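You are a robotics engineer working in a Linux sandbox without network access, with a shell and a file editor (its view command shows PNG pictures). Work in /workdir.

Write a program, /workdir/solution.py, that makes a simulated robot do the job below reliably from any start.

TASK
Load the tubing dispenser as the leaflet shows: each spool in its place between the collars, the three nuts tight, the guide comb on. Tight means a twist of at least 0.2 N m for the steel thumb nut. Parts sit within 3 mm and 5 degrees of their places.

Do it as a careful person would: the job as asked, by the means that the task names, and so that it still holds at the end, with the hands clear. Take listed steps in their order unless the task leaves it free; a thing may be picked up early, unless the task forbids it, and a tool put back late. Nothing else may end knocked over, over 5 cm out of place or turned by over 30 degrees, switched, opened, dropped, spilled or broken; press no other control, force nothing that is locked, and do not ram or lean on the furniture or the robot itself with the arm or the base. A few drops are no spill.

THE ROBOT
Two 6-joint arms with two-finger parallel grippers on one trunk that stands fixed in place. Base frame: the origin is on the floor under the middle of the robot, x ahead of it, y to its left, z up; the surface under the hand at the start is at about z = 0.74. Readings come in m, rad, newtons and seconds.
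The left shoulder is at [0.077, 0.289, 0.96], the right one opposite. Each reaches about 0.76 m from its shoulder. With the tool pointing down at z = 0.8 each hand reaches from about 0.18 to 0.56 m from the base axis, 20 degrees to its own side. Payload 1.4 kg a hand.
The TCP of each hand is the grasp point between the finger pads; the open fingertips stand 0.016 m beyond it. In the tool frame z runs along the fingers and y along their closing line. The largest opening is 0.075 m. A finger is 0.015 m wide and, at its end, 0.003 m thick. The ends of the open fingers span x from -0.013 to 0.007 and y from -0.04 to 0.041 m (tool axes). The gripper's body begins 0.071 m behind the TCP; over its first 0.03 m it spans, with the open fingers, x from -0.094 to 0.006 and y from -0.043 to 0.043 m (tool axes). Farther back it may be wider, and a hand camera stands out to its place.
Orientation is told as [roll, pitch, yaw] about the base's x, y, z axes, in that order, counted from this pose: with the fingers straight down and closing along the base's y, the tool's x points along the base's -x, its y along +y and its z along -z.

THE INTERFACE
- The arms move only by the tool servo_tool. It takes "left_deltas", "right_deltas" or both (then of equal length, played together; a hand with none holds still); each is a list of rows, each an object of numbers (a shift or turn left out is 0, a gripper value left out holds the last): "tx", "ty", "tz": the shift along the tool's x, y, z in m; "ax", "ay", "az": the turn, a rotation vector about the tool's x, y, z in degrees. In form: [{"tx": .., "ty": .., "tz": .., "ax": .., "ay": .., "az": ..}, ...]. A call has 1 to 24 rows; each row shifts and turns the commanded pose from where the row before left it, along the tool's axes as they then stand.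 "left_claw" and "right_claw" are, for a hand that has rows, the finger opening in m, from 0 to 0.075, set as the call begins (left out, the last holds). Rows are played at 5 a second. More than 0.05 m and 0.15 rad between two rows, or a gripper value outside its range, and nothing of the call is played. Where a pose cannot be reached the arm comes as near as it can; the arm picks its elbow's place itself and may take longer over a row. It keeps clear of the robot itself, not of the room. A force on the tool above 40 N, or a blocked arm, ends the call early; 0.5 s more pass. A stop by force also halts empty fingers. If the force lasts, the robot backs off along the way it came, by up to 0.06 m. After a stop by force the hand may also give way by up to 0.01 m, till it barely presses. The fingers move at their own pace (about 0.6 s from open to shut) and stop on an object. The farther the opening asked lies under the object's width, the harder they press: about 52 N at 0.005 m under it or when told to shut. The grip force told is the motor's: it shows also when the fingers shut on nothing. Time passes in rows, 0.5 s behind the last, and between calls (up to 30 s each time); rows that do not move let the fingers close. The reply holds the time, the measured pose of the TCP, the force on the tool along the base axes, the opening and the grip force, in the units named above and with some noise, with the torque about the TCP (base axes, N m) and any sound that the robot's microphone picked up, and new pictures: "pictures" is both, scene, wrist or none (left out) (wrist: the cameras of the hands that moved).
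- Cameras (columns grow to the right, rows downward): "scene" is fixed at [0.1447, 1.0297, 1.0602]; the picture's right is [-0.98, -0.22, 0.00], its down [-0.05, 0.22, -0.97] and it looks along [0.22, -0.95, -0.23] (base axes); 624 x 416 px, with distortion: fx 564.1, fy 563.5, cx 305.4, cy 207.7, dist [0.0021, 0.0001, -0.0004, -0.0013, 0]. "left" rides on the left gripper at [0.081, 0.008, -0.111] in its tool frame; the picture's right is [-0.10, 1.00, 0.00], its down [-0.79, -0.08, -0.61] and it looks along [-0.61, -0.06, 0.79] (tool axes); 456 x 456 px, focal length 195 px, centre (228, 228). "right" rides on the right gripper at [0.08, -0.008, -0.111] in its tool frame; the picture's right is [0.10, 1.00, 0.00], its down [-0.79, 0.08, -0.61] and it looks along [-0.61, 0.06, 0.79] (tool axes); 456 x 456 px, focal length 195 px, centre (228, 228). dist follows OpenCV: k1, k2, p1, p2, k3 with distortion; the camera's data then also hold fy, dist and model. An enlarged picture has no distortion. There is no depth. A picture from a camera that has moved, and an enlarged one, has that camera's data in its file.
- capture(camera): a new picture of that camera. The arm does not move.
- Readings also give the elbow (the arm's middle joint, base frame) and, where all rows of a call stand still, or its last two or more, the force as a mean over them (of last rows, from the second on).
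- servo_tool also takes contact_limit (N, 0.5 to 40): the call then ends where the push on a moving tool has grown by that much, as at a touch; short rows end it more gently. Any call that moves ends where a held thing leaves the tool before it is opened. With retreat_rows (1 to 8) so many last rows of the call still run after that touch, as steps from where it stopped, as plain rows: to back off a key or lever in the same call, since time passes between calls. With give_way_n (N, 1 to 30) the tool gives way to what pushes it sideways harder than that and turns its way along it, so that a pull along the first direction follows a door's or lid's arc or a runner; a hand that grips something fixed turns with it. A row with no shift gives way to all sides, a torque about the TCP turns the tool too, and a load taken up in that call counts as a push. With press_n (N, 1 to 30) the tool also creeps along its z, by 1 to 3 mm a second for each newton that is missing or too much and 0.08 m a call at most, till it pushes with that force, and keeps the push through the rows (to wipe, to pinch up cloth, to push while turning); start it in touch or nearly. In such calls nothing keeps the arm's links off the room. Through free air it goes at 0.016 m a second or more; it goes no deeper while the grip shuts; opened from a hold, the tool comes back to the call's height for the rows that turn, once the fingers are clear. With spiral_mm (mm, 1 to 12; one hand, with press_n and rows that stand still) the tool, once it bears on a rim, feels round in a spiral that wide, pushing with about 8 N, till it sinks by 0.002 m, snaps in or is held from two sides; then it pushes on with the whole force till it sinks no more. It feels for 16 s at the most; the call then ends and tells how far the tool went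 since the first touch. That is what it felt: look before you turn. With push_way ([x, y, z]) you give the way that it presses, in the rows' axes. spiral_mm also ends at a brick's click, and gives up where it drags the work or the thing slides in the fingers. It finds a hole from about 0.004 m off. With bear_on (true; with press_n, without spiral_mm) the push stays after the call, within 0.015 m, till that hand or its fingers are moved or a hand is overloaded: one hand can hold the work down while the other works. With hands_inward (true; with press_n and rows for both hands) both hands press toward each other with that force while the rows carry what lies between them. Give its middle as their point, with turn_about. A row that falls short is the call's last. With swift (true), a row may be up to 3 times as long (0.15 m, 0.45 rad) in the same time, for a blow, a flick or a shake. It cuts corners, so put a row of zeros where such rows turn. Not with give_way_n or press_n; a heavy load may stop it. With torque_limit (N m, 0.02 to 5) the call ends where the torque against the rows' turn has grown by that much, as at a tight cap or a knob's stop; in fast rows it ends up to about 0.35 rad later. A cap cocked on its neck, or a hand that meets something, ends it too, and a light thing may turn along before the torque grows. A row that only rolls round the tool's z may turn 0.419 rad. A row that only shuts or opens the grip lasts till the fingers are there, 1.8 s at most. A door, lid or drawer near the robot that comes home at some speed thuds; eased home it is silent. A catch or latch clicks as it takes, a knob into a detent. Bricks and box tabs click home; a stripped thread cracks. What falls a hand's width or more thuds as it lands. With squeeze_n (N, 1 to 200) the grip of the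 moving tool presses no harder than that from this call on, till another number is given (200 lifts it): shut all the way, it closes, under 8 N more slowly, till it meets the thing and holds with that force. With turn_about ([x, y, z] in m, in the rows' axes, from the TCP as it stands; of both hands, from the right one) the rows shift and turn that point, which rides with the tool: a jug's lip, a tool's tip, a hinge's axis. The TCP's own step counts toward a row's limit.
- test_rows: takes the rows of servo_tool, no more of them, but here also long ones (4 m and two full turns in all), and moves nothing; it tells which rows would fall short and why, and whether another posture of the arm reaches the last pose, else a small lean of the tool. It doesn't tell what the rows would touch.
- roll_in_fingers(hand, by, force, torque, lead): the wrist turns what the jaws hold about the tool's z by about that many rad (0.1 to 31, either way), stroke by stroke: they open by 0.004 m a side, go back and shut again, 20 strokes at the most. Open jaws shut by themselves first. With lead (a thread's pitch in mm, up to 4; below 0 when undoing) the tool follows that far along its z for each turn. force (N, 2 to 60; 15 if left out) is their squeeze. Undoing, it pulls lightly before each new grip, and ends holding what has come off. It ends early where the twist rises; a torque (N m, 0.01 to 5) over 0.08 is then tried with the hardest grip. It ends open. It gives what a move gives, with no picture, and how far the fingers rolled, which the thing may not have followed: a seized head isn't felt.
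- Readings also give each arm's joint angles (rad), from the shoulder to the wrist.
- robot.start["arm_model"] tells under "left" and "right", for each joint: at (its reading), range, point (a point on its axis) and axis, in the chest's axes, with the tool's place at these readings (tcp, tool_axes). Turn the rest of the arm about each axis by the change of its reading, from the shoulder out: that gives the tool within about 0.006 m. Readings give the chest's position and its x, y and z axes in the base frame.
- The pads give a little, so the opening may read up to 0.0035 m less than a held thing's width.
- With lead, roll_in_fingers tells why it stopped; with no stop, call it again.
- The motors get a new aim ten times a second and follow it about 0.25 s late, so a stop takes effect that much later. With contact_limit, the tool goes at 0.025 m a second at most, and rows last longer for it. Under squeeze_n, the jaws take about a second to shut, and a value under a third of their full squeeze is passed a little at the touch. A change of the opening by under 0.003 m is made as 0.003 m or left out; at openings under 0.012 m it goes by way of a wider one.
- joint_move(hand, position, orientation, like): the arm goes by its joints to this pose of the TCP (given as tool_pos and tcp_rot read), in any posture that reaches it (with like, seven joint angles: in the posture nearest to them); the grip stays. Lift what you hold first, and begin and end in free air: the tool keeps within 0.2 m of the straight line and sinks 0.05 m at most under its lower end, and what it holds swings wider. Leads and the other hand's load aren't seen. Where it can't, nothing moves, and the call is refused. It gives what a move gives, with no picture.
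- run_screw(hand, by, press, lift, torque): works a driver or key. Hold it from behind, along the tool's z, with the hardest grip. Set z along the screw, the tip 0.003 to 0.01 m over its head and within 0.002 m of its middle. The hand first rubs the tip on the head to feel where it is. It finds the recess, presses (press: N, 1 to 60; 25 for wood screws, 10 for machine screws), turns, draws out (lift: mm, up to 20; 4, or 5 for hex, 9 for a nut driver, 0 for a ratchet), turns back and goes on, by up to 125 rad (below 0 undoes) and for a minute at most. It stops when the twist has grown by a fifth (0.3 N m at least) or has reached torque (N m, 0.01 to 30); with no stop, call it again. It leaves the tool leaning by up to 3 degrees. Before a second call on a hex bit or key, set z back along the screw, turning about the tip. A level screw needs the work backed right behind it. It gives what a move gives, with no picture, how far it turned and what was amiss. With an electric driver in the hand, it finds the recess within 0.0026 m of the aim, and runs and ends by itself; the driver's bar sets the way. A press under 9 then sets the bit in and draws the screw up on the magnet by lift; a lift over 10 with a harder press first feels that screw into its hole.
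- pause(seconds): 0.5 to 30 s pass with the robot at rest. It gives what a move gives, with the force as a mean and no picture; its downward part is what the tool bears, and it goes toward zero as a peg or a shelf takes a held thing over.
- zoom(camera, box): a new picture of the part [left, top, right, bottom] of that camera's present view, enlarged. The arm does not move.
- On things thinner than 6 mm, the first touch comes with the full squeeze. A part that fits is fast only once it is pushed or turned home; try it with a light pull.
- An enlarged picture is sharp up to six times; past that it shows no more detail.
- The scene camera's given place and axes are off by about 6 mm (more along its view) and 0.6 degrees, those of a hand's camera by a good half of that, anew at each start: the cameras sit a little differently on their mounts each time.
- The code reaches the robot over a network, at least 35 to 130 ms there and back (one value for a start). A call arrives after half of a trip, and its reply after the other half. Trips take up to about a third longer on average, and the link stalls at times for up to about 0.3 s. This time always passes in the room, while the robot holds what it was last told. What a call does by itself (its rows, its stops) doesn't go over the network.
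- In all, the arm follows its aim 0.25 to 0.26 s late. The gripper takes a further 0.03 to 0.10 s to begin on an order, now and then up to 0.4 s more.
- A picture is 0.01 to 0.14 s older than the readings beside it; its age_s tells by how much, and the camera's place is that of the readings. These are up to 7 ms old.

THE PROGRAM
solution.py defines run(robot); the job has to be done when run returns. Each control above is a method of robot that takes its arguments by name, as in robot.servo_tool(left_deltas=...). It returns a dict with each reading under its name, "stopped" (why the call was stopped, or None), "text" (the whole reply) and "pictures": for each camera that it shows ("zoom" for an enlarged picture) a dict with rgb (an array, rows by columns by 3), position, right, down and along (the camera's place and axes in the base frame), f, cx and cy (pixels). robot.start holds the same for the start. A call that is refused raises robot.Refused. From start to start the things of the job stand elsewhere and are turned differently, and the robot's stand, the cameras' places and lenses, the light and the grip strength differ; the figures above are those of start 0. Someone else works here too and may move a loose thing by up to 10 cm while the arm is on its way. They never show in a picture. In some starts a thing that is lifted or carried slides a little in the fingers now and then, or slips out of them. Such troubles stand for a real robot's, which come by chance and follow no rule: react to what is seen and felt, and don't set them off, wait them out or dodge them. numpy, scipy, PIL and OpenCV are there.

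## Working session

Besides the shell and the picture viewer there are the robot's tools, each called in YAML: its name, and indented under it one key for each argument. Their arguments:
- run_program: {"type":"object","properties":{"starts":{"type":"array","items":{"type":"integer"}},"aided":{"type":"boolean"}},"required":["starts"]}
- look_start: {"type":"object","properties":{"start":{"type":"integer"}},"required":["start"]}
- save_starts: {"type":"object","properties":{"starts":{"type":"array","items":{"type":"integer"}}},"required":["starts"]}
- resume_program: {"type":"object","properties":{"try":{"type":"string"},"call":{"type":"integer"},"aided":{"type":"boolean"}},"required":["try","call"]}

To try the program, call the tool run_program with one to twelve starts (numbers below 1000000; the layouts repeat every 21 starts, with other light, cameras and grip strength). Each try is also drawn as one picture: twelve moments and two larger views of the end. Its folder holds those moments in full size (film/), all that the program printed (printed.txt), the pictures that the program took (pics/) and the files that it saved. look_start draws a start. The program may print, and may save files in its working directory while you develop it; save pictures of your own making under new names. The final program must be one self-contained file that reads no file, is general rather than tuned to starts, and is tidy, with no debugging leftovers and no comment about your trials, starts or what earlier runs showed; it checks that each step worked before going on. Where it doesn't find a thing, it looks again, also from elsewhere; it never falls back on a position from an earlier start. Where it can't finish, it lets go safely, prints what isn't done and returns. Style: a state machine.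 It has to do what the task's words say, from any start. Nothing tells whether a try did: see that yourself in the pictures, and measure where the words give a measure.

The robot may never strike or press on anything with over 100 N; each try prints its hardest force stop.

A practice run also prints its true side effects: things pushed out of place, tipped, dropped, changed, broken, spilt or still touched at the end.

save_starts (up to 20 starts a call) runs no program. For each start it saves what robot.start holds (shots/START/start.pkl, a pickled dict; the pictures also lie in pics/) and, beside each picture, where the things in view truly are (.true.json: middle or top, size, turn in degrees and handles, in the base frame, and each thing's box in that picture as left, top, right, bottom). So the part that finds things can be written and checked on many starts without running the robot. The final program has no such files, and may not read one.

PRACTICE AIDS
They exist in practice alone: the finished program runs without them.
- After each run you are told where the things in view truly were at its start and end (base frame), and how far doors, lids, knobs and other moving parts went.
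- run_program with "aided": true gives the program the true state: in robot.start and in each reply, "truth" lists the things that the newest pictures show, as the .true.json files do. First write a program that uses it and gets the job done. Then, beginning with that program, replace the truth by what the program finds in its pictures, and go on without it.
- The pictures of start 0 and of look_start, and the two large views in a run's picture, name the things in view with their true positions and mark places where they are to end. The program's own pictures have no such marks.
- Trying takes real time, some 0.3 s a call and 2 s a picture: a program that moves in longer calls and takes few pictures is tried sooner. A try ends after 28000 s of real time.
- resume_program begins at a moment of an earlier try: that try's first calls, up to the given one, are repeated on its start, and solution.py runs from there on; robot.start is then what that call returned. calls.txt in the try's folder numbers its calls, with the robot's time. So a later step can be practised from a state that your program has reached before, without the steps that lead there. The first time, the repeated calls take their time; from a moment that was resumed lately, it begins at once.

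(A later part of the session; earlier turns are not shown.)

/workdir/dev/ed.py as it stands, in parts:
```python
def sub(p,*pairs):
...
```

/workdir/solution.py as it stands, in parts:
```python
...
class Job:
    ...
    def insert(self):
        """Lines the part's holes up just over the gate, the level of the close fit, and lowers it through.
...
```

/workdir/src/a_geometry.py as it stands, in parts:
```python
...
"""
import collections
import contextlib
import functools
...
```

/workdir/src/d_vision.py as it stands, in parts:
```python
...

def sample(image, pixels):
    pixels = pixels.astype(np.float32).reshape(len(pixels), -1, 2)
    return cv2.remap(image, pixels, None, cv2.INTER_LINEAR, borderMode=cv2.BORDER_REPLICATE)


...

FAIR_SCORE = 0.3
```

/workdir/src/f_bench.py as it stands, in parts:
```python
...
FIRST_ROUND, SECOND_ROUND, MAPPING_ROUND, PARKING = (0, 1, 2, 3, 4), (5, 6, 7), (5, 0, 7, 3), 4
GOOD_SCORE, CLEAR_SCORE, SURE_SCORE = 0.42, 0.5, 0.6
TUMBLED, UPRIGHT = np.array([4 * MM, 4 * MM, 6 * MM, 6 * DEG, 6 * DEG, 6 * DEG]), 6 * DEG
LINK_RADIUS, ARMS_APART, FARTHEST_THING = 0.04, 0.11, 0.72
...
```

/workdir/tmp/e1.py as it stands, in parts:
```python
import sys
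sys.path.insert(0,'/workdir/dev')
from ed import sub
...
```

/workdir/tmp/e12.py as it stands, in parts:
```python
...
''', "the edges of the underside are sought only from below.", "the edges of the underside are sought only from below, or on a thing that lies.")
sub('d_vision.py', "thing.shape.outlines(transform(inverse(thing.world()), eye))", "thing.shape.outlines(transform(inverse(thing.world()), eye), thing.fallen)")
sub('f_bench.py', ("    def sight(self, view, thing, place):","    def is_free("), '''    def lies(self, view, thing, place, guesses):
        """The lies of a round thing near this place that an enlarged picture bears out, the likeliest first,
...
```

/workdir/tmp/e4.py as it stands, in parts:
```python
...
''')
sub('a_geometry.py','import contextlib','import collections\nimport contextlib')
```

```bash
cd /workdir; cat > tmp/e2.py <<'EOF'
import sys
sys.path.insert(0,'/workdir/dev')
from ed import sub
sub('a_geometry.py', "import collections\n", "")
sub('d_vision.py', "\n\nFAIR_SCORE = 0.3\n", "", "def sample(image, pixels):", "FAIR_SCORE, GOOD_SCORE, CLEAR_SCORE, SURE_SCORE = 0.3, 0.42, 0.5, 0.6\n\n\ndef sample(image, pixels):")
sub('f_bench.py', "GOOD_SCORE, CLEAR_SCORE, SURE_SCORE = 0.42, 0.5, 0.6\n", "")
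EOF
python3 tmp/e2.py; tail -n 5 src/d_vision.py | cat -A | cut -c1-80; cat dev/rec.py dev/x.py; dev/build.sh dev/rec.py dev/x.py; python3 -m pyflakes solution.py 2>&1 | head; sed -n 60,200p src/a_geometry.py
```

```text
            self.belief.correct(-total)$
            things = [thing for thing in things if found[thing][0] >= FAIR_SCORE
        return scores$
$
$

# ---- dev recorder
import pickle as _pk, traceback as _tb, time as _time, os as _os, sys as _sys, base64 as _b64, zlib as _zl, io as _io
np.set_printoptions(precision=1,suppress=True,linewidth=220)
class Rec:
    def __init__(s,robot):
        s._r=robot; s.start=robot.start; s.Refused=robot.Refused; s.log=[('start',{},s._strip(robot.start))]; s.notes=[]; s.truth=robot.start.get('truth'); s.lines=[]; s.base=0; s.fits=[]; s.chk={}; s.state=""
    def n(s): return s.base+len(s.log)-1
    def note(s,*a):
        s.lines.append('[%d] '%s.n()+' '.join(('%.2f'%x if isinstance(x,float) else str(x)) for x in a))
    def load(s,arm): p=arm.load(); return p and p.kind
    def _strip(s,r):
        r=dict(r); r.pop('arm_model',None)
        if 'pictures' in r: r['pictures']={k:{a:b for a,b in p.items() if a!='rgb'} for k,p in r['pictures'].items()}
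        return r
    def __getattr__(s,n):
        if n.startswith('__'): raise AttributeError(n)
        f=getattr(s._r,n)
        def g(**kw):
            try: r=f(**kw)
            except s.Refused as e:
                s.log.append((n,kw,str(e))); s.note('REFUSED',str(e)); raise
            s.log.append((n,kw,s._strip(r)))
            if r.get('truth'): s.truth=r['truth']
            if r.get('stopped'): s.note('STOPPED',r['stopped'])
            for l in r.get('text','').split('\n'):
                if 'sound' in l or 'heard' in l: s.note('SOUND',l)
            return r
        return g
_fit=View.fit
def _fit2(self,things,others,sought=()):
    r=_fit(self,things,others,sought)
    if hasattr(self,'last'):
        e,h=self.last; REC.fits.append((REC.n(),e.pixels.astype(np.float16),(h>0.4)))
    if sought: REC.note('   fit',' '.join('%s %.2f/%d'%(t.kind,*r[t]) for t in r if t in sought),'|',' '.join('%s %.2f/%d'%(t.kind[:5],*r[t]) for t in r if t not in sought and r[t][1] and r[t][0]<0.42))
    return r
View.fit=_fit2
class _P(_pk.Pickler):
    def persistent_id(s,o):
        if o is REC: return 'robot'
        if isinstance(o,Shape):
            for k,v in SHAPES.items(): 
                if v is o: return 'shape:'+k
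        if o is PLATFORM: return 'class:PLATFORM'
        if isinstance(o,type) and globals().get(o.__name__) is o: return 'class:'+o.__name__
class _U(_pk.Unpickler):
    def persistent_load(s,p):
        return REC if p=='robot' else SHAPES[p[6:]] if p.startswith('shape:') else globals()[p[6:]]
def _dump(job):
    st=job.state; job.state=st.__name__; keep=[a.reply for a in job.bench.arms]
    for a in job.bench.arms: a.reply=REC._strip(a.reply)
    f=_io.BytesIO(); _P(f).dump(job); job.state=st
    for a,k in zip(job.bench.arms,keep): a.reply=k
    return _zl.compress(f.getvalue())
def print(*a):
    REC.note('PRINT',*a); __builtins__['print'](*a) if isinstance(__builtins__,dict) else __builtins__.print(*a)
RESUME=None; STOP=lambda job: False; HOOK=None
def run(robot):
    global REC
    REC=Rec(robot); t0=_time.time(); job=None
    try:
        if RESUME:
            REC.base=RESUME[0]; job=_U(_io.BytesIO(_zl.decompress(_b64.b64decode(RESUME[1])))).load(); job.state=getattr(job,job.state)
        else: job=Job(REC)
        REC.job=job
        if HOOK: HOOK(job)
        while job.state is not None and not STOP(job):
            nm=REC.state=job.state.__name__; p=job.plan
            REC.note('==',nm,len(job.placed),*((p.part.kind,p.arm.name,'tilt %.0f'%(180-lean_of(p.grasp.hand)/DEG),'merit %.2f'%p.merit,p.aim,(p.goal.pose[:2,3]*100) if p.aim!='seat' else '','lean %.0f'%(lean_of(p.goal.pose)/DEG),p.grasp.hand[1,3]*1000) if nm=='approach' else ()))
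            if nm in ('choose','tighten','carry','start_nut','recover','gauge_nut','approach'): REC.chk[REC.n()]=(nm,len(job.placed),_dump(job))
            job.state=job.step() if hasattr(job,'step') else job.state()
        if job.state is not None: REC.chk[REC.n()]=(job.state.__name__,len(job.placed),_dump(job))
    except Exception: print(_tb.format_exc()[-700:])
    _pk.dump((REC.log,REC.notes),open('log.pkl','wb')); _pk.dump((REC.base,REC.fits),open('fits.pkl','wb')); _pk.dump(REC.chk,open('chk.pkl','wb')); open('notes.txt','w').write('\n'.join(REC.lines)+'\n')
    print('placed',len(job.placed) if job else 0,'tight',len(job.tight),'calls',REC.n(),'real %.0f s'%(_time.time()-t0))
MOST_TROUBLES=5
2242 solution.py
python3.13: No module named pyflakes


def between(first, last, part):
    turn = rotvec(first[:3, :3].T @ last[:3, :3])
    return frame(first[:3, 3] + part * (last[:3, 3] - first[:3, 3]), first[:3, :3] @ rot(part * turn))


def gap(first, last):
    """Distance and angle between two poses."""
    return length(last[:3, 3] - first[:3, 3]), length(rotvec(first[:3, :3].T @ last[:3, :3]))


def length(vector):
    return float(np.linalg.norm(vector))


def wrap(angle, period=2 * np.pi):
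    return (angle + period / 2) % period - period / 2


def yaw_of(pose):
    return np.arctan2(-pose[0, 1], pose[1, 1])


def lean_of(pose):
    return np.arccos(np.clip(pose[2, 2], -1, 1))


def angles_of(hand):
    """Roll, pitch and yaw of a hand, as the robot tells them."""
    turn = hand[:3, :3] @ hand_axes(0, 0)
    return np.array([np.arctan2(turn[2, 1], turn[2, 2]), -np.arcsin(turn[2, 0]), np.arctan2(turn[1, 0], turn[0, 0])])


def hand_axes(yaw, tilt):
    """Tool axes with a level closing line and the fingers tilted from straight down toward yaw."""
    return rot(UP * yaw) @ rot((0, -tilt, 0)) @ np.diag([-1.0, 1.0, -1.0])


def twists(points, axes):
    """Velocity at the origin and spin (6 x n) of unit turns about these axes through these points."""
    return np.concatenate([np.cross(points, axes), axes], axis=-1).T


def free_twists(pose, axes):
    """Twists of the shifts along, and the turns about, these axes at the origin of pose."""
    return np.hstack([np.vstack([axes, np.zeros((3, 3))]), twists(pose[:3, 3], axes.T)])


# ---------------------------------------------------------------- kinematics of one arm

SHOULDER = np.array([0.06, 0.3, 0.96])
SHOULDER_OUT, UPPER_ARM, FOREARM, WRIST, ELBOW_BEND = 0.02, 0.264, 0.2522, 0.0741, 0.2402
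WRIST_TO_TCP, WRIST_MOTOR = np.array([0.0439, 0.0, 0.1662]), 0.056
LOWEST = np.array([-2.583, -1.536, 0.035, -1.536, 0.035, -2.059])
HIGHEST = np.array([3.019, 2.059, 3.054, 1.536, 3.107, 2.059])
LINK_WEIGHTS = np.array([13.7, 9.8, 4.4, 3.9, 5.9])


def arm_plane(azimuth):
    cos, sin = np.cos(azimuth), np.sin(azimuth)
    return np.array([cos, sin, 0.0]), np.array([-sin, cos, 0.0])


def forward(q, side):
    """Tool pose, and a point on and the direction of each joint's axis; side is 1 on the left."""
    out, across = arm_plane(-side * q[0])

    def ray(angle):
        return np.sin(angle) * out + np.cos(angle) * UP

    root = SHOULDER * (1, side, 1)
    shoulder = root + SHOULDER_OUT * out
    elbow = shoulder + UPPER_ARM * ray(q[1])
    knuckle = elbow + FOREARM * ray(q[1] + q[2] - ELBOW_BEND)
    pitch = q[1] + q[2] + q[3]
    wrist = knuckle + WRIST * ray(pitch)
    swing = side * ray(pitch - np.pi / 2)
    axes = (rot(swing * (q[4] - np.pi / 2)) @ np.stack([-side * swing, across, ray(pitch)], 1)
            @ rot(-side * q[5] * UP))
    return (frame(wrist + axes @ WRIST_TO_TCP, axes),
            np.array([root, shoulder, elbow, knuckle, wrist, wrist]),
            np.array([-side * UP, across, across, across, swing, -side * axes[:, 2]]))


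def backward(pose, side):
    """Joint angles for a tool pose, and how much farther the arm could stretch."""
    axes = pose[:3, :3]
    wrist = pose[:3, 3] - axes @ WRIST_TO_TCP - SHOULDER * (1, side, 1)
    azimuth = np.arctan2(wrist[1], wrist[0])
    out, across = arm_plane(azimuth)
    pitch = np.arctan2(axes[:, 2] @ out, axes[2, 2]) % (2 * np.pi)
    along, normal = np.sin(pitch) * out + np.cos(pitch) * UP, np.sin(pitch) * UP - np.cos(pitch) * out
    swing = np.arcsin(np.clip(axes[:, 2] @ across, -1, 1))
    far, high = wrist @ out - SHOULDER_OUT - WRIST * np.sin(pitch), wrist[2] - WRIST * np.cos(pitch)
    span = np.hypot(far, high)
    bend = np.arccos(np.clip((span ** 2 - UPPER_ARM ** 2 - FOREARM ** 2) / (2 * UPPER_ARM * FOREARM), -1, 1))
    raised = np.arctan2(far, high) - np.arctan2(FOREARM * np.sin(bend), UPPER_ARM + FOREARM * np.cos(bend))
    roll = (rot(normal * swing) @ np.stack([-normal, across, along], 1)).T @ axes
    q = np.array([-side * azimuth, raised, bend + ELBOW_BEND, pitch - raised - bend - ELBOW_BEND,
                  np.pi / 2 + side * swing, -side * np.arctan2(roll[1, 0], roll[0, 0])])
    return q, UPPER_ARM + FOREARM - span


def skeleton(hand, side):
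    """Points along the links of the arm, and in the motor that stands out from its wrist."""
    _, (_, shoulder, elbow, knuckle, wrist, _), axes = forward(backward(hand, side)[0], side)
    motor = wrist + WRIST_MOTOR * side * axes[4]
    links = (shoulder, elbow, 8), (elbow, knuckle, 9), (knuckle, wrist, 4), (knuckle, motor, 4), (wrist, motor, 3)
    return np.vstack([np.linspace(*link)[1:] for link in links])


def gravity_torques(q, side):
    pose, points, axes = forward(q, side)
    centres = np.vstack([(points[1:4] + points[2:5]) / 2, points[4] + np.outer([0.02, 0.075], pose[:3, 2])])
    levers = centres[None] - points[:, None]
    torques = levers[..., 0] * axes[:, 1:2] - levers[..., 1] * axes[:, :1]
    return (np.triu(torques, -1) * LINK_WEIGHTS).sum(1)
```

run_program:
  starts: [101,102,103,105,106,107,108,109,110,111,112,113]
  aided: true

```text
start 101: the program ran to its end; ended at 1502 s after 683 calls; force stops 0; side effects: none; picture: runs/043_start101/film.png
truly, at the start (base frame, m): brass foot collar middle [0.439, -0.273, 0.75], turned -77.0 degrees; brass foot collar middle [0.453, -0.334, 0.75], turned -77.0 degrees; brass foot collar middle [0.467, -0.394, 0.75], turned -77.0 degrees; black tubing spool middle [0.428, 0.374, 0.762], turned -11.0 degrees; red tubing spool middle [0.354, 0.273, 0.762], turned -171.0 degrees; blue tubing spool middle [0.515, 0.387, 0.762], turned 29.0 degrees; black spacer middle [0.5, -0.26, 0.753], turned -77.0 degrees; black spacer middle [0.514, -0.32, 0.753], turned -77.0 degrees; black spacer middle [0.527, -0.381, 0.753], turned -77.0 degrees; yellow tubing spool middle [0.528, 0.3, 0.762], turned -91.0 degrees; green tubing spool middle [0.341, 0.36, 0.762], turned -51.0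 degrees; orange tubing spool middle [0.441, 0.287, 0.762], turned -131.0 degrees; white brake collar middle [0.56, -0.246, 0.75], turned -77.0 degrees; white brake collar middle [0.574, -0.307, 0.75], turned -77.0 degrees; white brake collar middle [0.588, -0.367, 0.75], turned -77.0 degrees; top bar middle [0.36, 0.073, 0.746], turned -96.0 degrees
truly, at the end (base frame, m): brass foot collar middle [0.486, 0.109, 0.758], turned -36.0 degrees; brass foot collar middle [0.488, 0.021, 0.758], turned -33.0 degrees; brass foot collar middle [0.489, -0.068, 0.758], turned -36.0 degrees; black tubing spool middle [0.487, 0.108, 0.782], turned -45.0 degrees; red tubing spool middle [0.488, 0.02, 0.782], turned 162.0 degrees; blue tubing spool middle [0.489, -0.068, 0.782], turned -21.0 degrees; black spacer middle [0.486, 0.108, 0.809], turned -38.0 degrees; black spacer middle [0.488, 0.021, 0.809], turned -35.0 degrees; black spacer middle [0.49, -0.067, 0.809], turned -39.0 degrees; yellow tubing spool middle [0.486, 0.108, 0.836], turned -114.0 degrees; green tubing spool middle [0.488, 0.02, 0.836], turned -95.0 degrees; orange tubing spool middle [0.49, -0.068, 0.836], turned -168.0 degrees; white brake collar middle [0.486, 0.109, 0.86], turned -38.0 degrees; white brake collar middle [0.488, 0.021, 0.86], turned -39.0 degrees; white brake collar middle [0.489, -0.068, 0.86], turned -41.0 degrees; top bar middle [0.488, 0.021, 0.873], turned -89.0 degrees
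The dispenser is loaded.
placed 20 tight 3 calls 683 real 2181 s

start 102: the program ran to its end; ended at 734 s after 456 calls; force stops 0; side effects: none; picture: runs/043_start102/film.png
truly, at the start (base frame, m): brass foot collar middle [0.393, -0.199, 0.75], turned -96.0 degrees; brass foot collar middle [0.386, -0.261, 0.75], turned -96.0 degrees; brass foot collar middle [0.379, -0.322, 0.75], turned -96.0 degrees; black tubing spool middle [0.529, 0.399, 0.762], turned -41.0 degrees; red tubing spool middle [0.415, 0.347, 0.762], turned 159.0 degrees; blue tubing spool middle [0.611, 0.368, 0.762], turned -1.0 degrees; black spacer middle [0.454, -0.206, 0.753], turned -96.0 degrees; black spacer middle [0.448, -0.267, 0.753], turned -96.0 degrees; black spacer middle [0.441, -0.329, 0.753], turned -96.0 degrees; yellow tubing spool middle [0.58, 0.285, 0.762], turned -121.0 degrees; green tubing spool middle [0.446, 0.43, 0.762], turned -81.0 degrees; orange tubing spool middle [0.497, 0.316, 0.762], turned -161.0 degrees; white brake collar middle [0.516, -0.212, 0.75], turned -96.0 degrees; white brake collar middle [0.509, -0.274, 0.75], turned -96.0 degrees; white brake collar middle [0.502, -0.336, 0.75], turned -96.0 degrees; top bar middle [0.431, -0.002, 0.746], turned -95.0 degrees
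truly, at the end (base frame, m): black tubing spool middle [0.651, -0.271, 0.782], turned -147.0 degrees; red tubing spool middle [0.567, -0.298, 0.782], turned 45.0 degrees; blue tubing spool middle [0.482, -0.324, 0.782], turned -106.0 degrees; black spacer middle [0.651, -0.272, 0.809], turned -141.0 degrees; black spacer middle [0.483, -0.324, 0.809], turned -145.0 degrees; black spacer middle [0.567, -0.298, 0.809], turned -132.0 degrees; yellow tubing spool middle [0.651, -0.272, 0.836], turned 144.0 degrees; green tubing spool middle [0.567, -0.298, 0.836], turned 157.0 degrees; orange tubing spool middle [0.482, -0.324, 0.836], turned 104.0 degrees; white brake collar middle [0.483, -0.324, 0.86], turned -100.0 degrees; white brake collar middle [0.567, -0.298, 0.86], turned -142.0 degrees; white brake collar middle [0.651, -0.272, 0.86], turned -131.0 degrees; top bar middle [0.566, -0.299, 0.873], turned -163.0 degrees; tube guide comb middle [0.35, 0.067, 0.755], turned -88.0 degrees; steel thumb nut middle [0.471, -0.424, 0.751], turned -95.0 degrees; steel thumb nut middle [0.466, -0.486, 0.751], turned -91.0 degrees
Step 17: the right hand does not get to its goal.
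Step 17: the right arm has not come to the end of its way.
Step 17: the right arm has not come to the end of its way.
Step 17: the right arm has not come to the end of its way.
Step 17: the right arm has not come to the end of its way.
Step 17: the right arm has not come to the end of its way.
Not done. Not in place: nut, nut, nut, comb. Nuts not tight: 3.
placed 16 tight 0 calls 456 real 1291 s

start 103: the program ran to its end; ended at 1557 s after 672 calls; force stops 0; side effects: none; picture: runs/043_start103/film.png
truly, at the start (base frame, m): brass foot collar middle [0.442, -0.069, 0.75], turned -84.0 degrees; brass foot collar middle [0.449, -0.131, 0.75], turned -84.0 degrees; brass foot collar middle [0.456, -0.192, 0.75], turned -84.0 degrees; black tubing spool middle [0.489, 0.547, 0.762], turned -34.0 degrees; red tubing spool middle [0.382, 0.483, 0.762], turned 166.0 degrees; blue tubing spool middle [0.574, 0.525, 0.762], turned 6.0 degrees; black spacer middle [0.504, -0.062, 0.753], turned -84.0 degrees; black spacer middle [0.51, -0.124, 0.753], turned -84.0 degrees; black spacer middle [0.517, -0.186, 0.753], turned -84.0 degrees; yellow tubing spool middle [0.552, 0.44, 0.762], turned -114.0 degrees; green tubing spool middle [0.403, 0.569, 0.762], turned -74.0 degrees; orange tubing spool middle [0.467, 0.462, 0.762], turned -154.0 degrees; white brake collar middle [0.565, -0.056, 0.75], turned -84.0 degrees; white brake collar middle [0.572, -0.117, 0.75], turned -84.0 degrees; white brake collar middle [0.579, -0.179, 0.75], turned -84.0 degrees; top bar middle [0.373, 0.242, 0.746], turned -100.0 degrees
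truly, at the end (base frame, m): brass foot collar middle [0.49, 0.17, 0.758], turned -56.0 degrees; brass foot collar middle [0.49, 0.258, 0.758], turned -43.0 degrees; black tubing spool middle [0.49, 0.258, 0.782], turned -70.0 degrees; red tubing spool middle [0.49, 0.17, 0.782], turned 120.0 degrees; blue tubing spool middle [0.49, 0.082, 0.782], turned -44.0 degrees; black spacer middle [0.49, 0.258, 0.809], turned -51.0 degrees; black spacer middle [0.49, 0.17, 0.809], turned -57.0 degrees; black spacer middle [0.49, 0.083, 0.809], turned -54.0 degrees; yellow tubing spool middle [0.49, 0.258, 0.836], turned -135.0 degrees; green tubing spool middle [0.49, 0.17, 0.836], turned -128.0 degrees; orange tubing spool middle [0.49, 0.082, 0.836], turned 157.0 degrees; white brake collar middle [0.49, 0.258, 0.86], turned -54.0 degrees; white brake collar middle [0.489, 0.17, 0.86], turned -60.0 degrees; white brake collar middle [0.489, 0.082, 0.86], turned -55.0 degrees; top bar middle [0.489, 0.17, 0.873], turned -90.0 degrees; tube guide comb middle [0.44, 0.17, 0.767], turned -90.0 degrees
Step 4: the spool is not where it was.
The dispenser is loaded.
placed 20 tight 3 calls 672 real 2216 s

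start 105: the program ran to its end; ended at 1687 s after 755 calls; force stops 0; side effects: none; picture: runs/043_start105/film.png
truly, at the start (base frame, m): brass foot collar middle [0.287, -0.171, 0.75], turned -86.0 degrees; brass foot collar middle [0.291, -0.232, 0.75], turned -86.0 degrees; brass foot collar middle [0.295, -0.294, 0.75], turned -86.0 degrees; black tubing spool middle [0.357, 0.417, 0.762], turned -23.0 degrees; red tubing spool middle [0.265, 0.333, 0.762], turned 177.0 degrees; blue tubing spool middle [0.445, 0.413, 0.762], turned 17.0 degrees; black spacer middle [0.349, -0.166, 0.753], turned -86.0 degrees; black spacer middle [0.353, -0.228, 0.753], turned -86.0 degrees; black spacer middle [0.357, -0.29, 0.753], turned -86.0 degrees; yellow tubing spool middle [0.441, 0.325, 0.762], turned -103.0 degrees; green tubing spool middle [0.269, 0.421, 0.762], turned -63.0 degrees; orange tubing spool middle [0.353, 0.329, 0.762], turned -143.0 degrees; white brake collar middle [0.41, -0.162, 0.75], turned -86.0 degrees; white brake collar middle [0.415, -0.224, 0.75], turned -86.0 degrees; white brake collar middle [0.419, -0.286, 0.75], turned -86.0 degrees; top bar middle [0.276, 0.112, 0.746], turned 95.0 degrees
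truly, at the end (base frame, m): black tubing spool middle [0.388, 0.158, 0.782], turned -69.0 degrees; red tubing spool middle [0.388, 0.07, 0.782], turned 82.0 degrees; blue tubing spool middle [0.39, -0.018, 0.782], turned -44.0 degrees; black spacer middle [0.389, 0.158, 0.809], turned -49.0 degrees; black spacer middle [0.389, 0.07, 0.809], turned -94.0 degrees; black spacer middle [0.39, -0.018, 0.809], turned -47.0 degrees; yellow tubing spool middle [0.389, 0.158, 0.836], turned -130.0 degrees; green tubing spool middle [0.389, 0.071, 0.836], turned -169.0 degrees; orange tubing spool middle [0.39, -0.017, 0.836], turned 167.0 degrees; white brake collar middle [0.388, 0.159, 0.86], turned -54.0 degrees; white brake collar middle [0.389, 0.071, 0.86], turned -50.0 degrees; white brake collar middle [0.389, -0.017, 0.86], turned -48.0 degrees; top bar middle [0.389, 0.071, 0.873], turned 90.0 degrees; tube guide comb middle [0.339, 0.071, 0.767], turned 90.0 degrees; steel thumb nut middle [0.388, 0.159, 0.887], turned -4.0 degrees; steel thumb nut middle [0.389, 0.071, 0.887], turned 19.0 degrees
Step 8: the right arm was stopped in row 6 (right hand): the held thing left the tool; the commanded pose is now the measured one.
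The dispenser is loaded.
placed 20 tight 3 calls 755 real 2518 s

start 106: the program ran to its end; ended at 1492 s after 644 calls; force stops 0; side effects: none; picture: runs/043_start106/film.png
truly, at the start (base frame, m): brass foot collar middle [0.385, -0.141, 0.75], turned -98.0 degrees; brass foot collar middle [0.376, -0.202, 0.75], turned -98.0 degrees; brass foot collar middle [0.367, -0.264, 0.75], turned -98.0 degrees; black tubing spool middle [0.392, 0.416, 0.762], turned 4.0 degrees; red tubing spool middle [0.347, 0.3, 0.762], turned -156.0 degrees; blue tubing spool middle [0.472, 0.451, 0.762], turned 44.0 degrees; black spacer middle [0.446, -0.15, 0.753], turned -98.0 degrees; black spacer middle [0.437, -0.211, 0.753], turned -98.0 degrees; black spacer middle [0.428, -0.273, 0.753], turned -98.0 degrees; yellow tubing spool middle [0.508, 0.371, 0.762], turned -76.0 degrees; green tubing spool middle [0.311, 0.381, 0.762], turned -36.0 degrees; orange tubing spool middle [0.427, 0.335, 0.762], turned -116.0 degrees; white brake collar middle [0.508, -0.159, 0.75], turned -98.0 degrees; white brake collar middle [0.499, -0.22, 0.75], turned -98.0 degrees; white brake collar middle [0.49, -0.282, 0.75], turned -98.0 degrees; top bar middle [0.285, 0.059, 0.746], turned -86.0 degrees
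truly, at the end (base frame, m): brass foot collar middle [0.438, 0.158, 0.758], turned -65.0 degrees; brass foot collar middle [0.439, 0.07, 0.758], turned -71.0 degrees; brass foot collar middle [0.44, -0.018, 0.758], turned -69.0 degrees; black tubing spool middle [0.438, 0.158, 0.782], turned -36.0 degrees; red tubing spool middle [0.439, 0.069, 0.782], turned 160.0 degrees; blue tubing spool middle [0.44, -0.018, 0.782], turned -13.0 degrees; black spacer middle [0.438, 0.158, 0.809], turned -69.0 degrees; black spacer middle [0.439, 0.069, 0.809], turned -67.0 degrees; black spacer middle [0.44, -0.018, 0.809], turned -76.0 degrees; yellow tubing spool middle [0.438, 0.158, 0.836], turned -107.0 degrees; green tubing spool middle [0.439, 0.07, 0.836], turned -104.0 degrees; orange tubing spool middle [0.44, -0.018, 0.836], turned -161.0 degrees; white brake collar middle [0.438, 0.158, 0.86], turned -63.0 degrees; white brake collar middle [0.439, 0.07, 0.86], turned -66.0 degrees; white brake collar middle [0.44, -0.018, 0.86], turned -75.0 degrees; top bar middle [0.439, 0.07, 0.873], turned -90.0 degrees
Step 15: the white collar is not where it was.
The dispenser is loaded.
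placed 20 tight 3 calls 644 real 2236 s

start 107: the program ran to its end; ended at 1588 s after 696 calls; force stops 0; side effects: none; picture: runs/043_start107/film.png
truly, at the start (base frame, m): brass foot collar middle [0.401, -0.223, 0.75], turned -101.0 degrees; brass foot collar middle [0.389, -0.284, 0.75], turned -101.0 degrees; brass foot collar middle [0.378, -0.345, 0.75], turned -101.0 degrees; black tubing spool middle [0.528, 0.359, 0.762], turned -16.0 degrees; red tubing spool middle [0.446, 0.266, 0.762], turned -176.0 degrees; blue tubing spool middle [0.616, 0.365, 0.762], turned 24.0 degrees; black spacer middle [0.462, -0.235, 0.753], turned -101.0 degrees; black spacer middle [0.45, -0.296, 0.753], turned -101.0 degrees; black spacer middle [0.439, -0.356, 0.753], turned -101.0 degrees; yellow tubing spool middle [0.622, 0.277, 0.762], turned -96.0 degrees; green tubing spool middle [0.44, 0.353, 0.762], turned -56.0 degrees; orange tubing spool middle [0.534, 0.271, 0.762], turned -136.0 degrees; white brake collar middle [0.523, -0.246, 0.75], turned -101.0 degrees; white brake collar middle [0.511, -0.307, 0.75], turned -101.0 degrees; white brake collar middle [0.5, -0.368, 0.75], turned -101.0 degrees; top bar middle [0.676, -0.074, 0.746], turned 89.0 degrees
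truly, at the end (base frame, m): brass foot collar middle [0.536, 0.108, 0.758], turned -72.0 degrees; brass foot collar middle [0.537, 0.021, 0.758], turned -69.0 degrees; brass foot collar middle [0.539, -0.068, 0.758], turned -66.0 degrees; black tubing spool middle [0.536, 0.108, 0.782], turned -45.0 degrees; red tubing spool middle [0.537, 0.021, 0.782], turned 160.0 degrees; blue tubing spool middle [0.539, -0.068, 0.782], turned 0.0 degrees; black spacer middle [0.536, 0.109, 0.809], turned -70.0 degrees; black spacer middle [0.538, 0.021, 0.809], turned -67.0 degrees; black spacer middle [0.54, -0.068, 0.809], turned -75.0 degrees; yellow tubing spool middle [0.536, 0.108, 0.836], turned -113.0 degrees; green tubing spool middle [0.537, 0.02, 0.836], turned -94.0 degrees; orange tubing spool middle [0.539, -0.067, 0.836], turned -170.0 degrees; white brake collar middle [0.54, -0.068, 0.86], turned -84.0 degrees; white brake collar middle [0.538, 0.02, 0.86], turned -66.0 degrees; white brake collar middle [0.536, 0.109, 0.86], turned -51.0 degrees; top bar middle [0.537, 0.02, 0.873], turned 91.0 degrees
Step 4: no black spool is to be found.
Step 9: the spacer is not where it was.
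The dispenser is loaded.
placed 20 tight 3 calls 696 real 2393 s

start 108: the program ran to its end; ended at 1480 s after 680 calls; force stops 0; side effects: none; picture: runs/043_start108/film.png
truly, at the start (base frame, m): brass foot collar middle [0.421, -0.114, 0.75], turned -76.0 degrees; brass foot collar middle [0.436, -0.174, 0.75], turned -76.0 degrees; brass foot collar middle [0.451, -0.234, 0.75], turned -76.0 degrees; black tubing spool middle [0.437, 0.495, 0.762], turned -30.0 degrees; red tubing spool middle [0.335, 0.425, 0.762], turned 170.0 degrees; blue tubing spool middle [0.524, 0.479, 0.762], turned 10.0 degrees; black spacer middle [0.482, -0.099, 0.753], turned -76.0 degrees; black spacer middle [0.496, -0.16, 0.753], turned -76.0 degrees; black spacer middle [0.511, -0.22, 0.753], turned -76.0 degrees; yellow tubing spool middle [0.508, 0.393, 0.762], turned -110.0 degrees; green tubing spool middle [0.351, 0.511, 0.762], turned -70.0 degrees; orange tubing spool middle [0.422, 0.409, 0.762], turned -150.0 degrees; white brake collar middle [0.542, -0.085, 0.75], turned -76.0 degrees; white brake collar middle [0.557, -0.145, 0.75], turned -76.0 degrees; white brake collar middle [0.571, -0.205, 0.75], turned -76.0 degrees; top bar middle [0.34, 0.153, 0.746], turned -89.0 degrees
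truly, at the end (base frame, m): brass foot collar middle [0.439, 0.258, 0.758], turned -31.0 degrees; brass foot collar middle [0.438, 0.17, 0.758], turned -42.0 degrees; black tubing spool middle [0.438, 0.258, 0.782], turned -67.0 degrees; red tubing spool middle [0.438, 0.17, 0.782], turned 128.0 degrees; blue tubing spool middle [0.439, 0.083, 0.782], turned -40.0 degrees; black spacer middle [0.438, 0.258, 0.809], turned -38.0 degrees; black spacer middle [0.439, 0.17, 0.809], turned -41.0 degrees; black spacer middle [0.44, 0.083, 0.809], turned -41.0 degrees; yellow tubing spool middle [0.439, 0.258, 0.836], turned -128.0 degrees; green tubing spool middle [0.439, 0.171, 0.836], turned -123.0 degrees; orange tubing spool middle [0.44, 0.082, 0.836], turned 164.0 degrees; white brake collar middle [0.439, 0.258, 0.86], turned -44.0 degrees; white brake collar middle [0.44, 0.082, 0.86], turned -48.0 degrees; white brake collar middle [0.439, 0.171, 0.86], turned -34.0 degrees; top bar middle [0.439, 0.171, 0.873], turned -90.0 degrees; tube guide comb middle [0.389, 0.17, 0.767], turned -89.0 degrees
The dispenser is loaded.
placed 20 tight 3 calls 680 real 2263 s

start 109: the program ran to its end; ended at 1505 s after 653 calls; force stops 0; side effects: none; picture: runs/043_start109/film.png
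truly, at the start (base frame, m): brass foot collar middle [0.359, -0.244, 0.75], turned -90.0 degrees; brass foot collar middle [0.359, -0.306, 0.75], turned -90.0 degrees; brass foot collar middle [0.359, -0.368, 0.75], turned -90.0 degrees; black tubing spool middle [0.409, 0.387, 0.762], turned -27.0 degrees; red tubing spool middle [0.311, 0.311, 0.762], turned 173.0 degrees; blue tubing spool middle [0.497, 0.376, 0.762], turned 13.0 degrees; black spacer middle [0.421, -0.244, 0.753], turned -90.0 degrees; black spacer middle [0.421, -0.306, 0.753], turned -90.0 degrees; black spacer middle [0.421, -0.368, 0.753], turned -90.0 degrees; yellow tubing spool middle [0.486, 0.289, 0.762], turned -107.0 degrees; green tubing spool middle [0.322, 0.398, 0.762], turned -67.0 degrees; orange tubing spool middle [0.398, 0.3, 0.762], turned -147.0 degrees; white brake collar middle [0.483, -0.244, 0.75], turned -90.0 degrees; white brake collar middle [0.483, -0.306, 0.75], turned -90.0 degrees; white brake collar middle [0.483, -0.368, 0.75], turned -90.0 degrees; top bar middle [0.559, -0.027, 0.746], turned -80.0 degrees
truly, at the end (base frame, m): brass foot collar middle [0.439, 0.02, 0.758], turned -47.0 degrees; brass foot collar middle [0.44, -0.068, 0.758], turned -42.0 degrees; black tubing spool middle [0.44, 0.107, 0.782], turned -68.0 degrees; red tubing spool middle [0.44, 0.02, 0.782], turned 136.0 degrees; blue tubing spool middle [0.44, -0.068, 0.782], turned -46.0 degrees; black spacer middle [0.44, 0.02, 0.809], turned -63.0 degrees; black spacer middle [0.439, -0.068, 0.809], turned -56.0 degrees; black spacer middle [0.44, 0.108, 0.809], turned -29.0 degrees; yellow tubing spool middle [0.44, 0.107, 0.836], turned -132.0 degrees; green tubing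 spool middle [0.439, 0.02, 0.836], turned -125.0 degrees; orange tubing spool middle [0.439, -0.068, 0.836], turned 169.0 degrees; white brake collar middle [0.44, 0.02, 0.86], turned -57.0 degrees; white brake collar middle [0.44, 0.108, 0.86], turned -40.0 degrees; white brake collar middle [0.44, -0.068, 0.86], turned -47.0 degrees; top bar middle [0.439, 0.02, 0.873], turned -90.0 degrees; tube guide comb middle [0.389, 0.02, 0.767], turned 90.0 degrees
Step 7: the spacer is not where it was.
The dispenser is loaded.
placed 20 tight 3 calls 653 real 2172 s

start 110: the program ran to its end; ended at 1694 s after 784 calls; force stops 0; side effects: none; picture: runs/043_start110/film.png
truly, at the start (base frame, m): brass foot collar middle [0.416, -0.252, 0.75], turned -80.0 degrees; brass foot collar middle [0.426, -0.313, 0.75], turned -80.0 degrees; brass foot collar middle [0.437, -0.374, 0.75], turned -80.0 degrees; black tubing spool middle [0.529, 0.414, 0.762], turned -10.0 degrees; red tubing spool middle [0.458, 0.312, 0.762], turned -170.0 degrees; blue tubing spool middle [0.616, 0.429, 0.762], turned 30.0 degrees; black spacer middle [0.477, -0.241, 0.753], turned -80.0 degrees; black spacer middle [0.487, -0.302, 0.753], turned -80.0 degrees; black spacer middle [0.498, -0.364, 0.753], turned -80.0 degrees; yellow tubing spool middle [0.631, 0.342, 0.762], turned -90.0 degrees; green tubing spool middle [0.443, 0.398, 0.762], turned -50.0 degrees; orange tubing spool middle [0.545, 0.327, 0.762], turned -130.0 degrees; white brake collar middle [0.538, -0.231, 0.75], turned -80.0 degrees; white brake collar middle [0.559, -0.353, 0.75], turned -80.0 degrees; top bar middle [0.42, 0.043, 0.746], turned 78.0 degrees; tube guide comb middle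 [0.344, -0.009, 0.755], turned -83.0 degrees
truly, at the end (base frame, m): brass foot collar middle [0.539, 0.108, 0.758], turned -47.0 degrees; brass foot collar middle [0.539, 0.02, 0.758], turned -42.0 degrees; brass foot collar middle [0.539, -0.069, 0.758], turned -42.0 degrees; black tubing spool middle [0.539, 0.107, 0.782], turned -40.0 degrees; red tubing spool middle [0.539, 0.02, 0.782], turned 159.0 degrees; blue tubing spool middle [0.539, -0.069, 0.782], turned 0.0 degrees; black spacer middle [0.539, 0.107, 0.809], turned -37.0 degrees; black spacer middle [0.539, 0.02, 0.809], turned -44.0 degrees; black spacer middle [0.539, -0.069, 0.809], turned -44.0 degrees; yellow tubing spool middle [0.539, 0.107, 0.836], turned -119.0 degrees; green tubing spool middle [0.539, 0.019, 0.836], turned -94.0 degrees; orange tubing spool middle [0.539, -0.069, 0.836], turned -171.0 degrees; white brake collar middle [0.539, 0.107, 0.86], turned -48.0 degrees; white brake collar middle [0.539, 0.02, 0.86], turned -46.0 degrees; white brake collar middle [0.539, -0.069, 0.86], turned -46.0 degrees; top bar middle [0.538, 0.019, 0.873], turned 90.0 degrees
Step 7: the spacer is not where it was.
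The dispenser is loaded.
placed 20 tight 3 calls 784 real 2444 s

start 111: the program ran to its end; ended at 1687 s after 770 calls; force stops 0; side effects: none; picture: runs/043_start111/film.png
truly, at the start (base frame, m): brass foot collar middle [0.463, -0.094, 0.75], turned -91.0 degrees; brass foot collar middle [0.462, -0.156, 0.75], turned -91.0 degrees; brass foot collar middle [0.46, -0.218, 0.75], turned -91.0 degrees; black tubing spool middle [0.492, 0.474, 0.762], turned -31.0 degrees; red tubing spool middle [0.389, 0.404, 0.762], turned 169.0 degrees; blue tubing spool middle [0.579, 0.458, 0.762], turned 9.0 degrees; black spacer middle [0.525, -0.096, 0.753], turned -91.0 degrees; black spacer middle [0.524, -0.158, 0.753], turned -91.0 degrees; black spacer middle [0.522, -0.22, 0.753], turned -91.0 degrees; yellow tubing spool middle [0.562, 0.371, 0.762], turned -111.0 degrees; green tubing spool middle [0.406, 0.491, 0.762], turned -71.0 degrees; orange tubing spool middle [0.476, 0.388, 0.762], turned -151.0 degrees; white brake collar middle [0.587, -0.097, 0.75], turned -91.0 degrees; white brake collar middle [0.586, -0.159, 0.75], turned -91.0 degrees; white brake collar middle [0.584, -0.221, 0.75], turned -91.0 degrees; top bar middle [0.364, 0.06, 0.746], turned -98.0 degrees
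truly, at the end (base frame, m): brass foot collar middle [0.49, 0.207, 0.758], turned -60.0 degrees; brass foot collar middle [0.488, 0.119, 0.758], turned -66.0 degrees; brass foot collar middle [0.487, 0.031, 0.758], turned -66.0 degrees; black tubing spool middle [0.49, 0.207, 0.782], turned -67.0 degrees; red tubing spool middle [0.488, 0.119, 0.782], turned 127.0 degrees; blue tubing spool middle [0.487, 0.031, 0.782], turned -42.0 degrees; black spacer middle [0.49, 0.207, 0.809], turned -63.0 degrees; black spacer middle [0.488, 0.119, 0.809], turned -43.0 degrees; black spacer middle [0.487, 0.032, 0.809], turned -63.0 degrees; yellow tubing spool middle [0.49, 0.207, 0.836], turned -132.0 degrees; green tubing spool middle [0.488, 0.119, 0.836], turned -125.0 degrees; orange tubing spool middle [0.487, 0.031, 0.836], turned 163.0 degrees; white brake collar middle [0.49, 0.207, 0.86], turned -80.0 degrees; white brake collar middle [0.487, 0.031, 0.86], turned -70.0 degrees; white brake collar middle [0.488, 0.119, 0.86], turned -55.0 degrees; top bar middle [0.488, 0.12, 0.873], turned -91.0 degrees
Step 8: the right arm was stopped in row 6 (right hand): the held thing left the tool; the commanded pose is now the measured one.
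Step 20: the left arm was stopped in row 23 (left hand): the held thing left the tool; the commanded pose is now the measured one.
The dispenser is loaded.
placed 20 tight 3 calls 770 real 2501 s

start 112: the program ran to its end; ended at 1636 s after 716 calls; force stops 0; side effects: none; picture: runs/043_start112/film.png
truly, at the start (base frame, m): brass foot collar middle [0.377, -0.26, 0.75], turned -89.0 degrees; brass foot collar middle [0.379, -0.322, 0.75], turned -89.0 degrees; brass foot collar middle [0.38, -0.383, 0.75], turned -89.0 degrees; black tubing spool middle [0.369, 0.319, 0.762], turned -18.0 degrees; red tubing spool middle [0.284, 0.228, 0.762], turned -178.0 degrees; blue tubing spool middle [0.457, 0.322, 0.762], turned 22.0 degrees; black spacer middle [0.439, -0.258, 0.753], turned -89.0 degrees; black spacer middle [0.441, -0.32, 0.753], turned -89.0 degrees; black spacer middle [0.442, -0.382, 0.753], turned -89.0 degrees; yellow tubing spool middle [0.46, 0.234, 0.762], turned -98.0 degrees; green tubing spool middle [0.281, 0.316, 0.762], turned -58.0 degrees; orange tubing spool middle [0.372, 0.231, 0.762], turned -138.0 degrees; white brake collar middle [0.501, -0.257, 0.75], turned -89.0 degrees; white brake collar middle [0.503, -0.319, 0.75], turned -89.0 degrees; white brake collar middle [0.504, -0.381, 0.75], turned -89.0 degrees; top bar middle [0.274, -0.056, 0.746], turned -99.0 degrees
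truly, at the end (base frame, m): brass foot collar middle [0.39, -0.031, 0.758], turned -54.0 degrees; brass foot collar middle [0.39, 0.058, 0.758], turned -34.0 degrees; black tubing spool middle [0.391, 0.058, 0.782], turned -57.0 degrees; red tubing spool middle [0.39, -0.031, 0.782], turned 153.0 degrees; blue tubing spool middle [0.389, -0.119, 0.782], turned -33.0 degrees; black spacer middle [0.39, -0.118, 0.809], turned -66.0 degrees; black spacer middle [0.39, -0.03, 0.809], turned -55.0 degrees; black spacer middle [0.39, 0.057, 0.809], turned -40.0 degrees; yellow tubing spool middle [0.391, 0.058, 0.836], turned -124.0 degrees; green tubing spool middle [0.39, -0.031, 0.836], turned -154.0 degrees; orange tubing spool middle [0.389, -0.119, 0.836], turned -177.0 degrees; white brake collar middle [0.39, -0.03, 0.86], turned -54.0 degrees; white brake collar middle [0.389, -0.118, 0.86], turned -57.0 degrees; white brake collar middle [0.39, 0.058, 0.86], turned -39.0 degrees; top bar middle [0.389, -0.03, 0.873], turned -91.0 degrees; tube guide comb middle [0.339, -0.03, 0.767], turned -90.0 degrees
Step 20: the comb or its place is out of reach.
Step 20: the comb or its place is out of reach.
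Step 20: no comb is to be found.
Step 20: the comb or its place is out of reach.
Step 20: no comb is to be found.
The dispenser is loaded.
placed 20 tight 3 calls 716 real 2440 s

start 113: the program ran to its end; ended at 1564 s after 651 calls; force stops 0; side effects: none; picture: runs/043_start113/film.png
truly, at the start (base frame, m): brass foot collar middle [0.389, -0.282, 0.75], turned -74.0 degrees; brass foot collar middle [0.407, -0.341, 0.75], turned -74.0 degrees; brass foot collar middle [0.424, -0.401, 0.75], turned -74.0 degrees; black tubing spool middle [0.465, 0.411, 0.762], turned -6.0 degrees; red tubing spool middle [0.401, 0.304, 0.762], turned -166.0 degrees; blue tubing spool middle [0.55, 0.432, 0.762], turned 34.0 degrees; black spacer middle [0.449, -0.264, 0.753], turned -74.0 degrees; black spacer middle [0.466, -0.324, 0.753], turned -74.0 degrees; black spacer middle [0.483, -0.384, 0.753], turned -74.0 degrees; yellow tubing spool middle [0.571, 0.347, 0.762], turned -86.0 degrees; green tubing spool middle [0.379, 0.389, 0.762], turned -46.0 degrees; orange tubing spool middle [0.486, 0.325, 0.762], turned -126.0 degrees; white brake collar middle [0.508, -0.247, 0.75], turned -74.0 degrees; white brake collar middle [0.526, -0.307, 0.75], turned -74.0 degrees; white brake collar middle [0.543, -0.366, 0.75], turned -74.0 degrees; top bar middle [0.658, 0.07, 0.746], turned 86.0 degrees
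truly, at the end (base frame, m): brass foot collar middle [0.49, -0.068, 0.758], turned -39.0 degrees; brass foot collar middle [0.489, 0.108, 0.758], turned -23.0 degrees; brass foot collar middle [0.49, 0.02, 0.758], turned -22.0 degrees; black tubing spool middle [0.489, 0.108, 0.782], turned -43.0 degrees; red tubing spool middle [0.49, 0.02, 0.782], turned 160.0 degrees; blue tubing spool middle [0.49, -0.069, 0.782], turned -23.0 degrees; black spacer middle [0.49, -0.068, 0.809], turned -50.0 degrees; black spacer middle [0.49, 0.108, 0.809], turned -25.0 degrees; black spacer middle [0.49, 0.02, 0.809], turned -33.0 degrees; yellow tubing spool middle [0.49, 0.108, 0.836], turned -117.0 degrees; green tubing spool middle [0.49, 0.02, 0.836], turned -95.0 degrees; orange tubing spool middle [0.49, -0.068, 0.836], turned -171.0 degrees; white brake collar middle [0.49, 0.108, 0.86], turned -35.0 degrees; white brake collar middle [0.49, 0.02, 0.86], turned -31.0 degrees; white brake collar middle [0.49, -0.068, 0.86], turned -38.0 degrees; top bar middle [0.49, 0.021, 0.873], turned 90.0 degrees
Step 20: the left arm was stopped in row 19 (left hand): the held thing left the tool; the commanded pose is now the measured one.
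The dispenser is loaded.
placed 20 tight 3 calls 651 real 2361 s
```

```bash
cd /workdir; cat dev/sh.sh; grep -n "Step 17" -B32 runs/043_start102/notes.txt | head -90 | cut -c1-200
```

```text
#!/bin/bash
awk -v a=$2 -v b=$3 '{n=substr($1,2)+0; if(n>=a&&n<=b)print}' /workdir/runs/$1/notes.txt | sed -E 's/[a-z ]+ 0\.00\/0//g' | grep -v "   way\|   slid 1" | cut -c1-${4:-150}
582-[396]    slid 1 [0.2 0.1]
583-[397]    land [-1.4 -3.5] high [3.4]
584-[399]    land [0.5 1.3] high [-0.8]
585-[401]    land [-0.2  0.5] high [-4.4]
586-[403]    land [1.9 0. ] high [0.9]
587-[405]    land [-0.1  1.2] high [-0.8]
588-[405] == start_nut 16
589-[406]    sunk -0.14 [0.1 0.3] [-1.3, -0.9, -0.2]
590-[408]    pulled 0.04 4.89 [-2.5, -3.2, -1.3]
591-[409] == insert 16
592-[410]    fit nut 0.94/49 | base 0.26/24 spool 0.18/39 white 0.23/13
593-[410]    confirm nut [94.4]
594-[410]    slid 1 [0.2 1.3]
595-[411]    land [ 0.9 -1.3] high [2.6]
596-[413]    land [1.8 1.5] high [-2.7]
597-[415]    land [2.1 0.3] high [-3.9]
598-[417]    land [1.7 2.4] high [-3.7]
599-[419]    land [1.6 2.9] high [-3.9]
600-[421]    land [1.9 2.2] high [-3.7]
601-[423]    land [1.  1.5] high [-3.4]
602-[425]    land [1.3 1.1] high [-3.4]
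603-[426]    fit nut 0.98/48 | white 0.32/13
604-[426]    confirm nut [98.4]
605-[426]    slid 1 [0.4 1.4]
606-[427]    land [ 2.7 -0.4] high [-4.3]
607-[429]    land [ 2.1 -0.1] high [-3.3]
608-[431]    land [7.5 0.9] high [-4.4]
609-[433]    land [ 5.7 -0.4] high [-3.3]
610-[435]    land [5.5 0. ] high [-3.5]
611-[437]    land [ 5.7 -0.2] high [-3.8]
612-[439]    land [ 5.8 -0.2] high [-3.3]
613-[441]    land [ 5.5 -0.4] high [-3.4]
614:[442] PRINT Step 17: the right hand does not get to its goal.
615-[442] == recover 16
616-[443] == search 16
617-[443] == carry 16
618-[443]    way (0, 1) 0.01
619:[444] PRINT Step 17: the right arm has not come to the end of its way.
620-[444] == recover 16
621-[445] == put_back 16
622-[445]    way (0, 15, 1) 0.02
623:[446] PRINT Step 17: the right arm has not come to the end of its way.
624-[446] == recover 16
625-[447] == put_back 16
626-[447]    way (0, 1) 0.02
627:[448] PRINT Step 17: the right arm has not come to the end of its way.
628-[448] == recover 16
629-[449] == put_back 16
630-[449]    way (0, 1) 0.02
631:[450] PRINT Step 17: the right arm has not come to the end of its way.
632-[450] == recover 16
633-[451] == put_back 16
634-[451]    way (0, 1) 0.02
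635:[452] PRINT Step 17: the right arm has not come to the end of its way.
```

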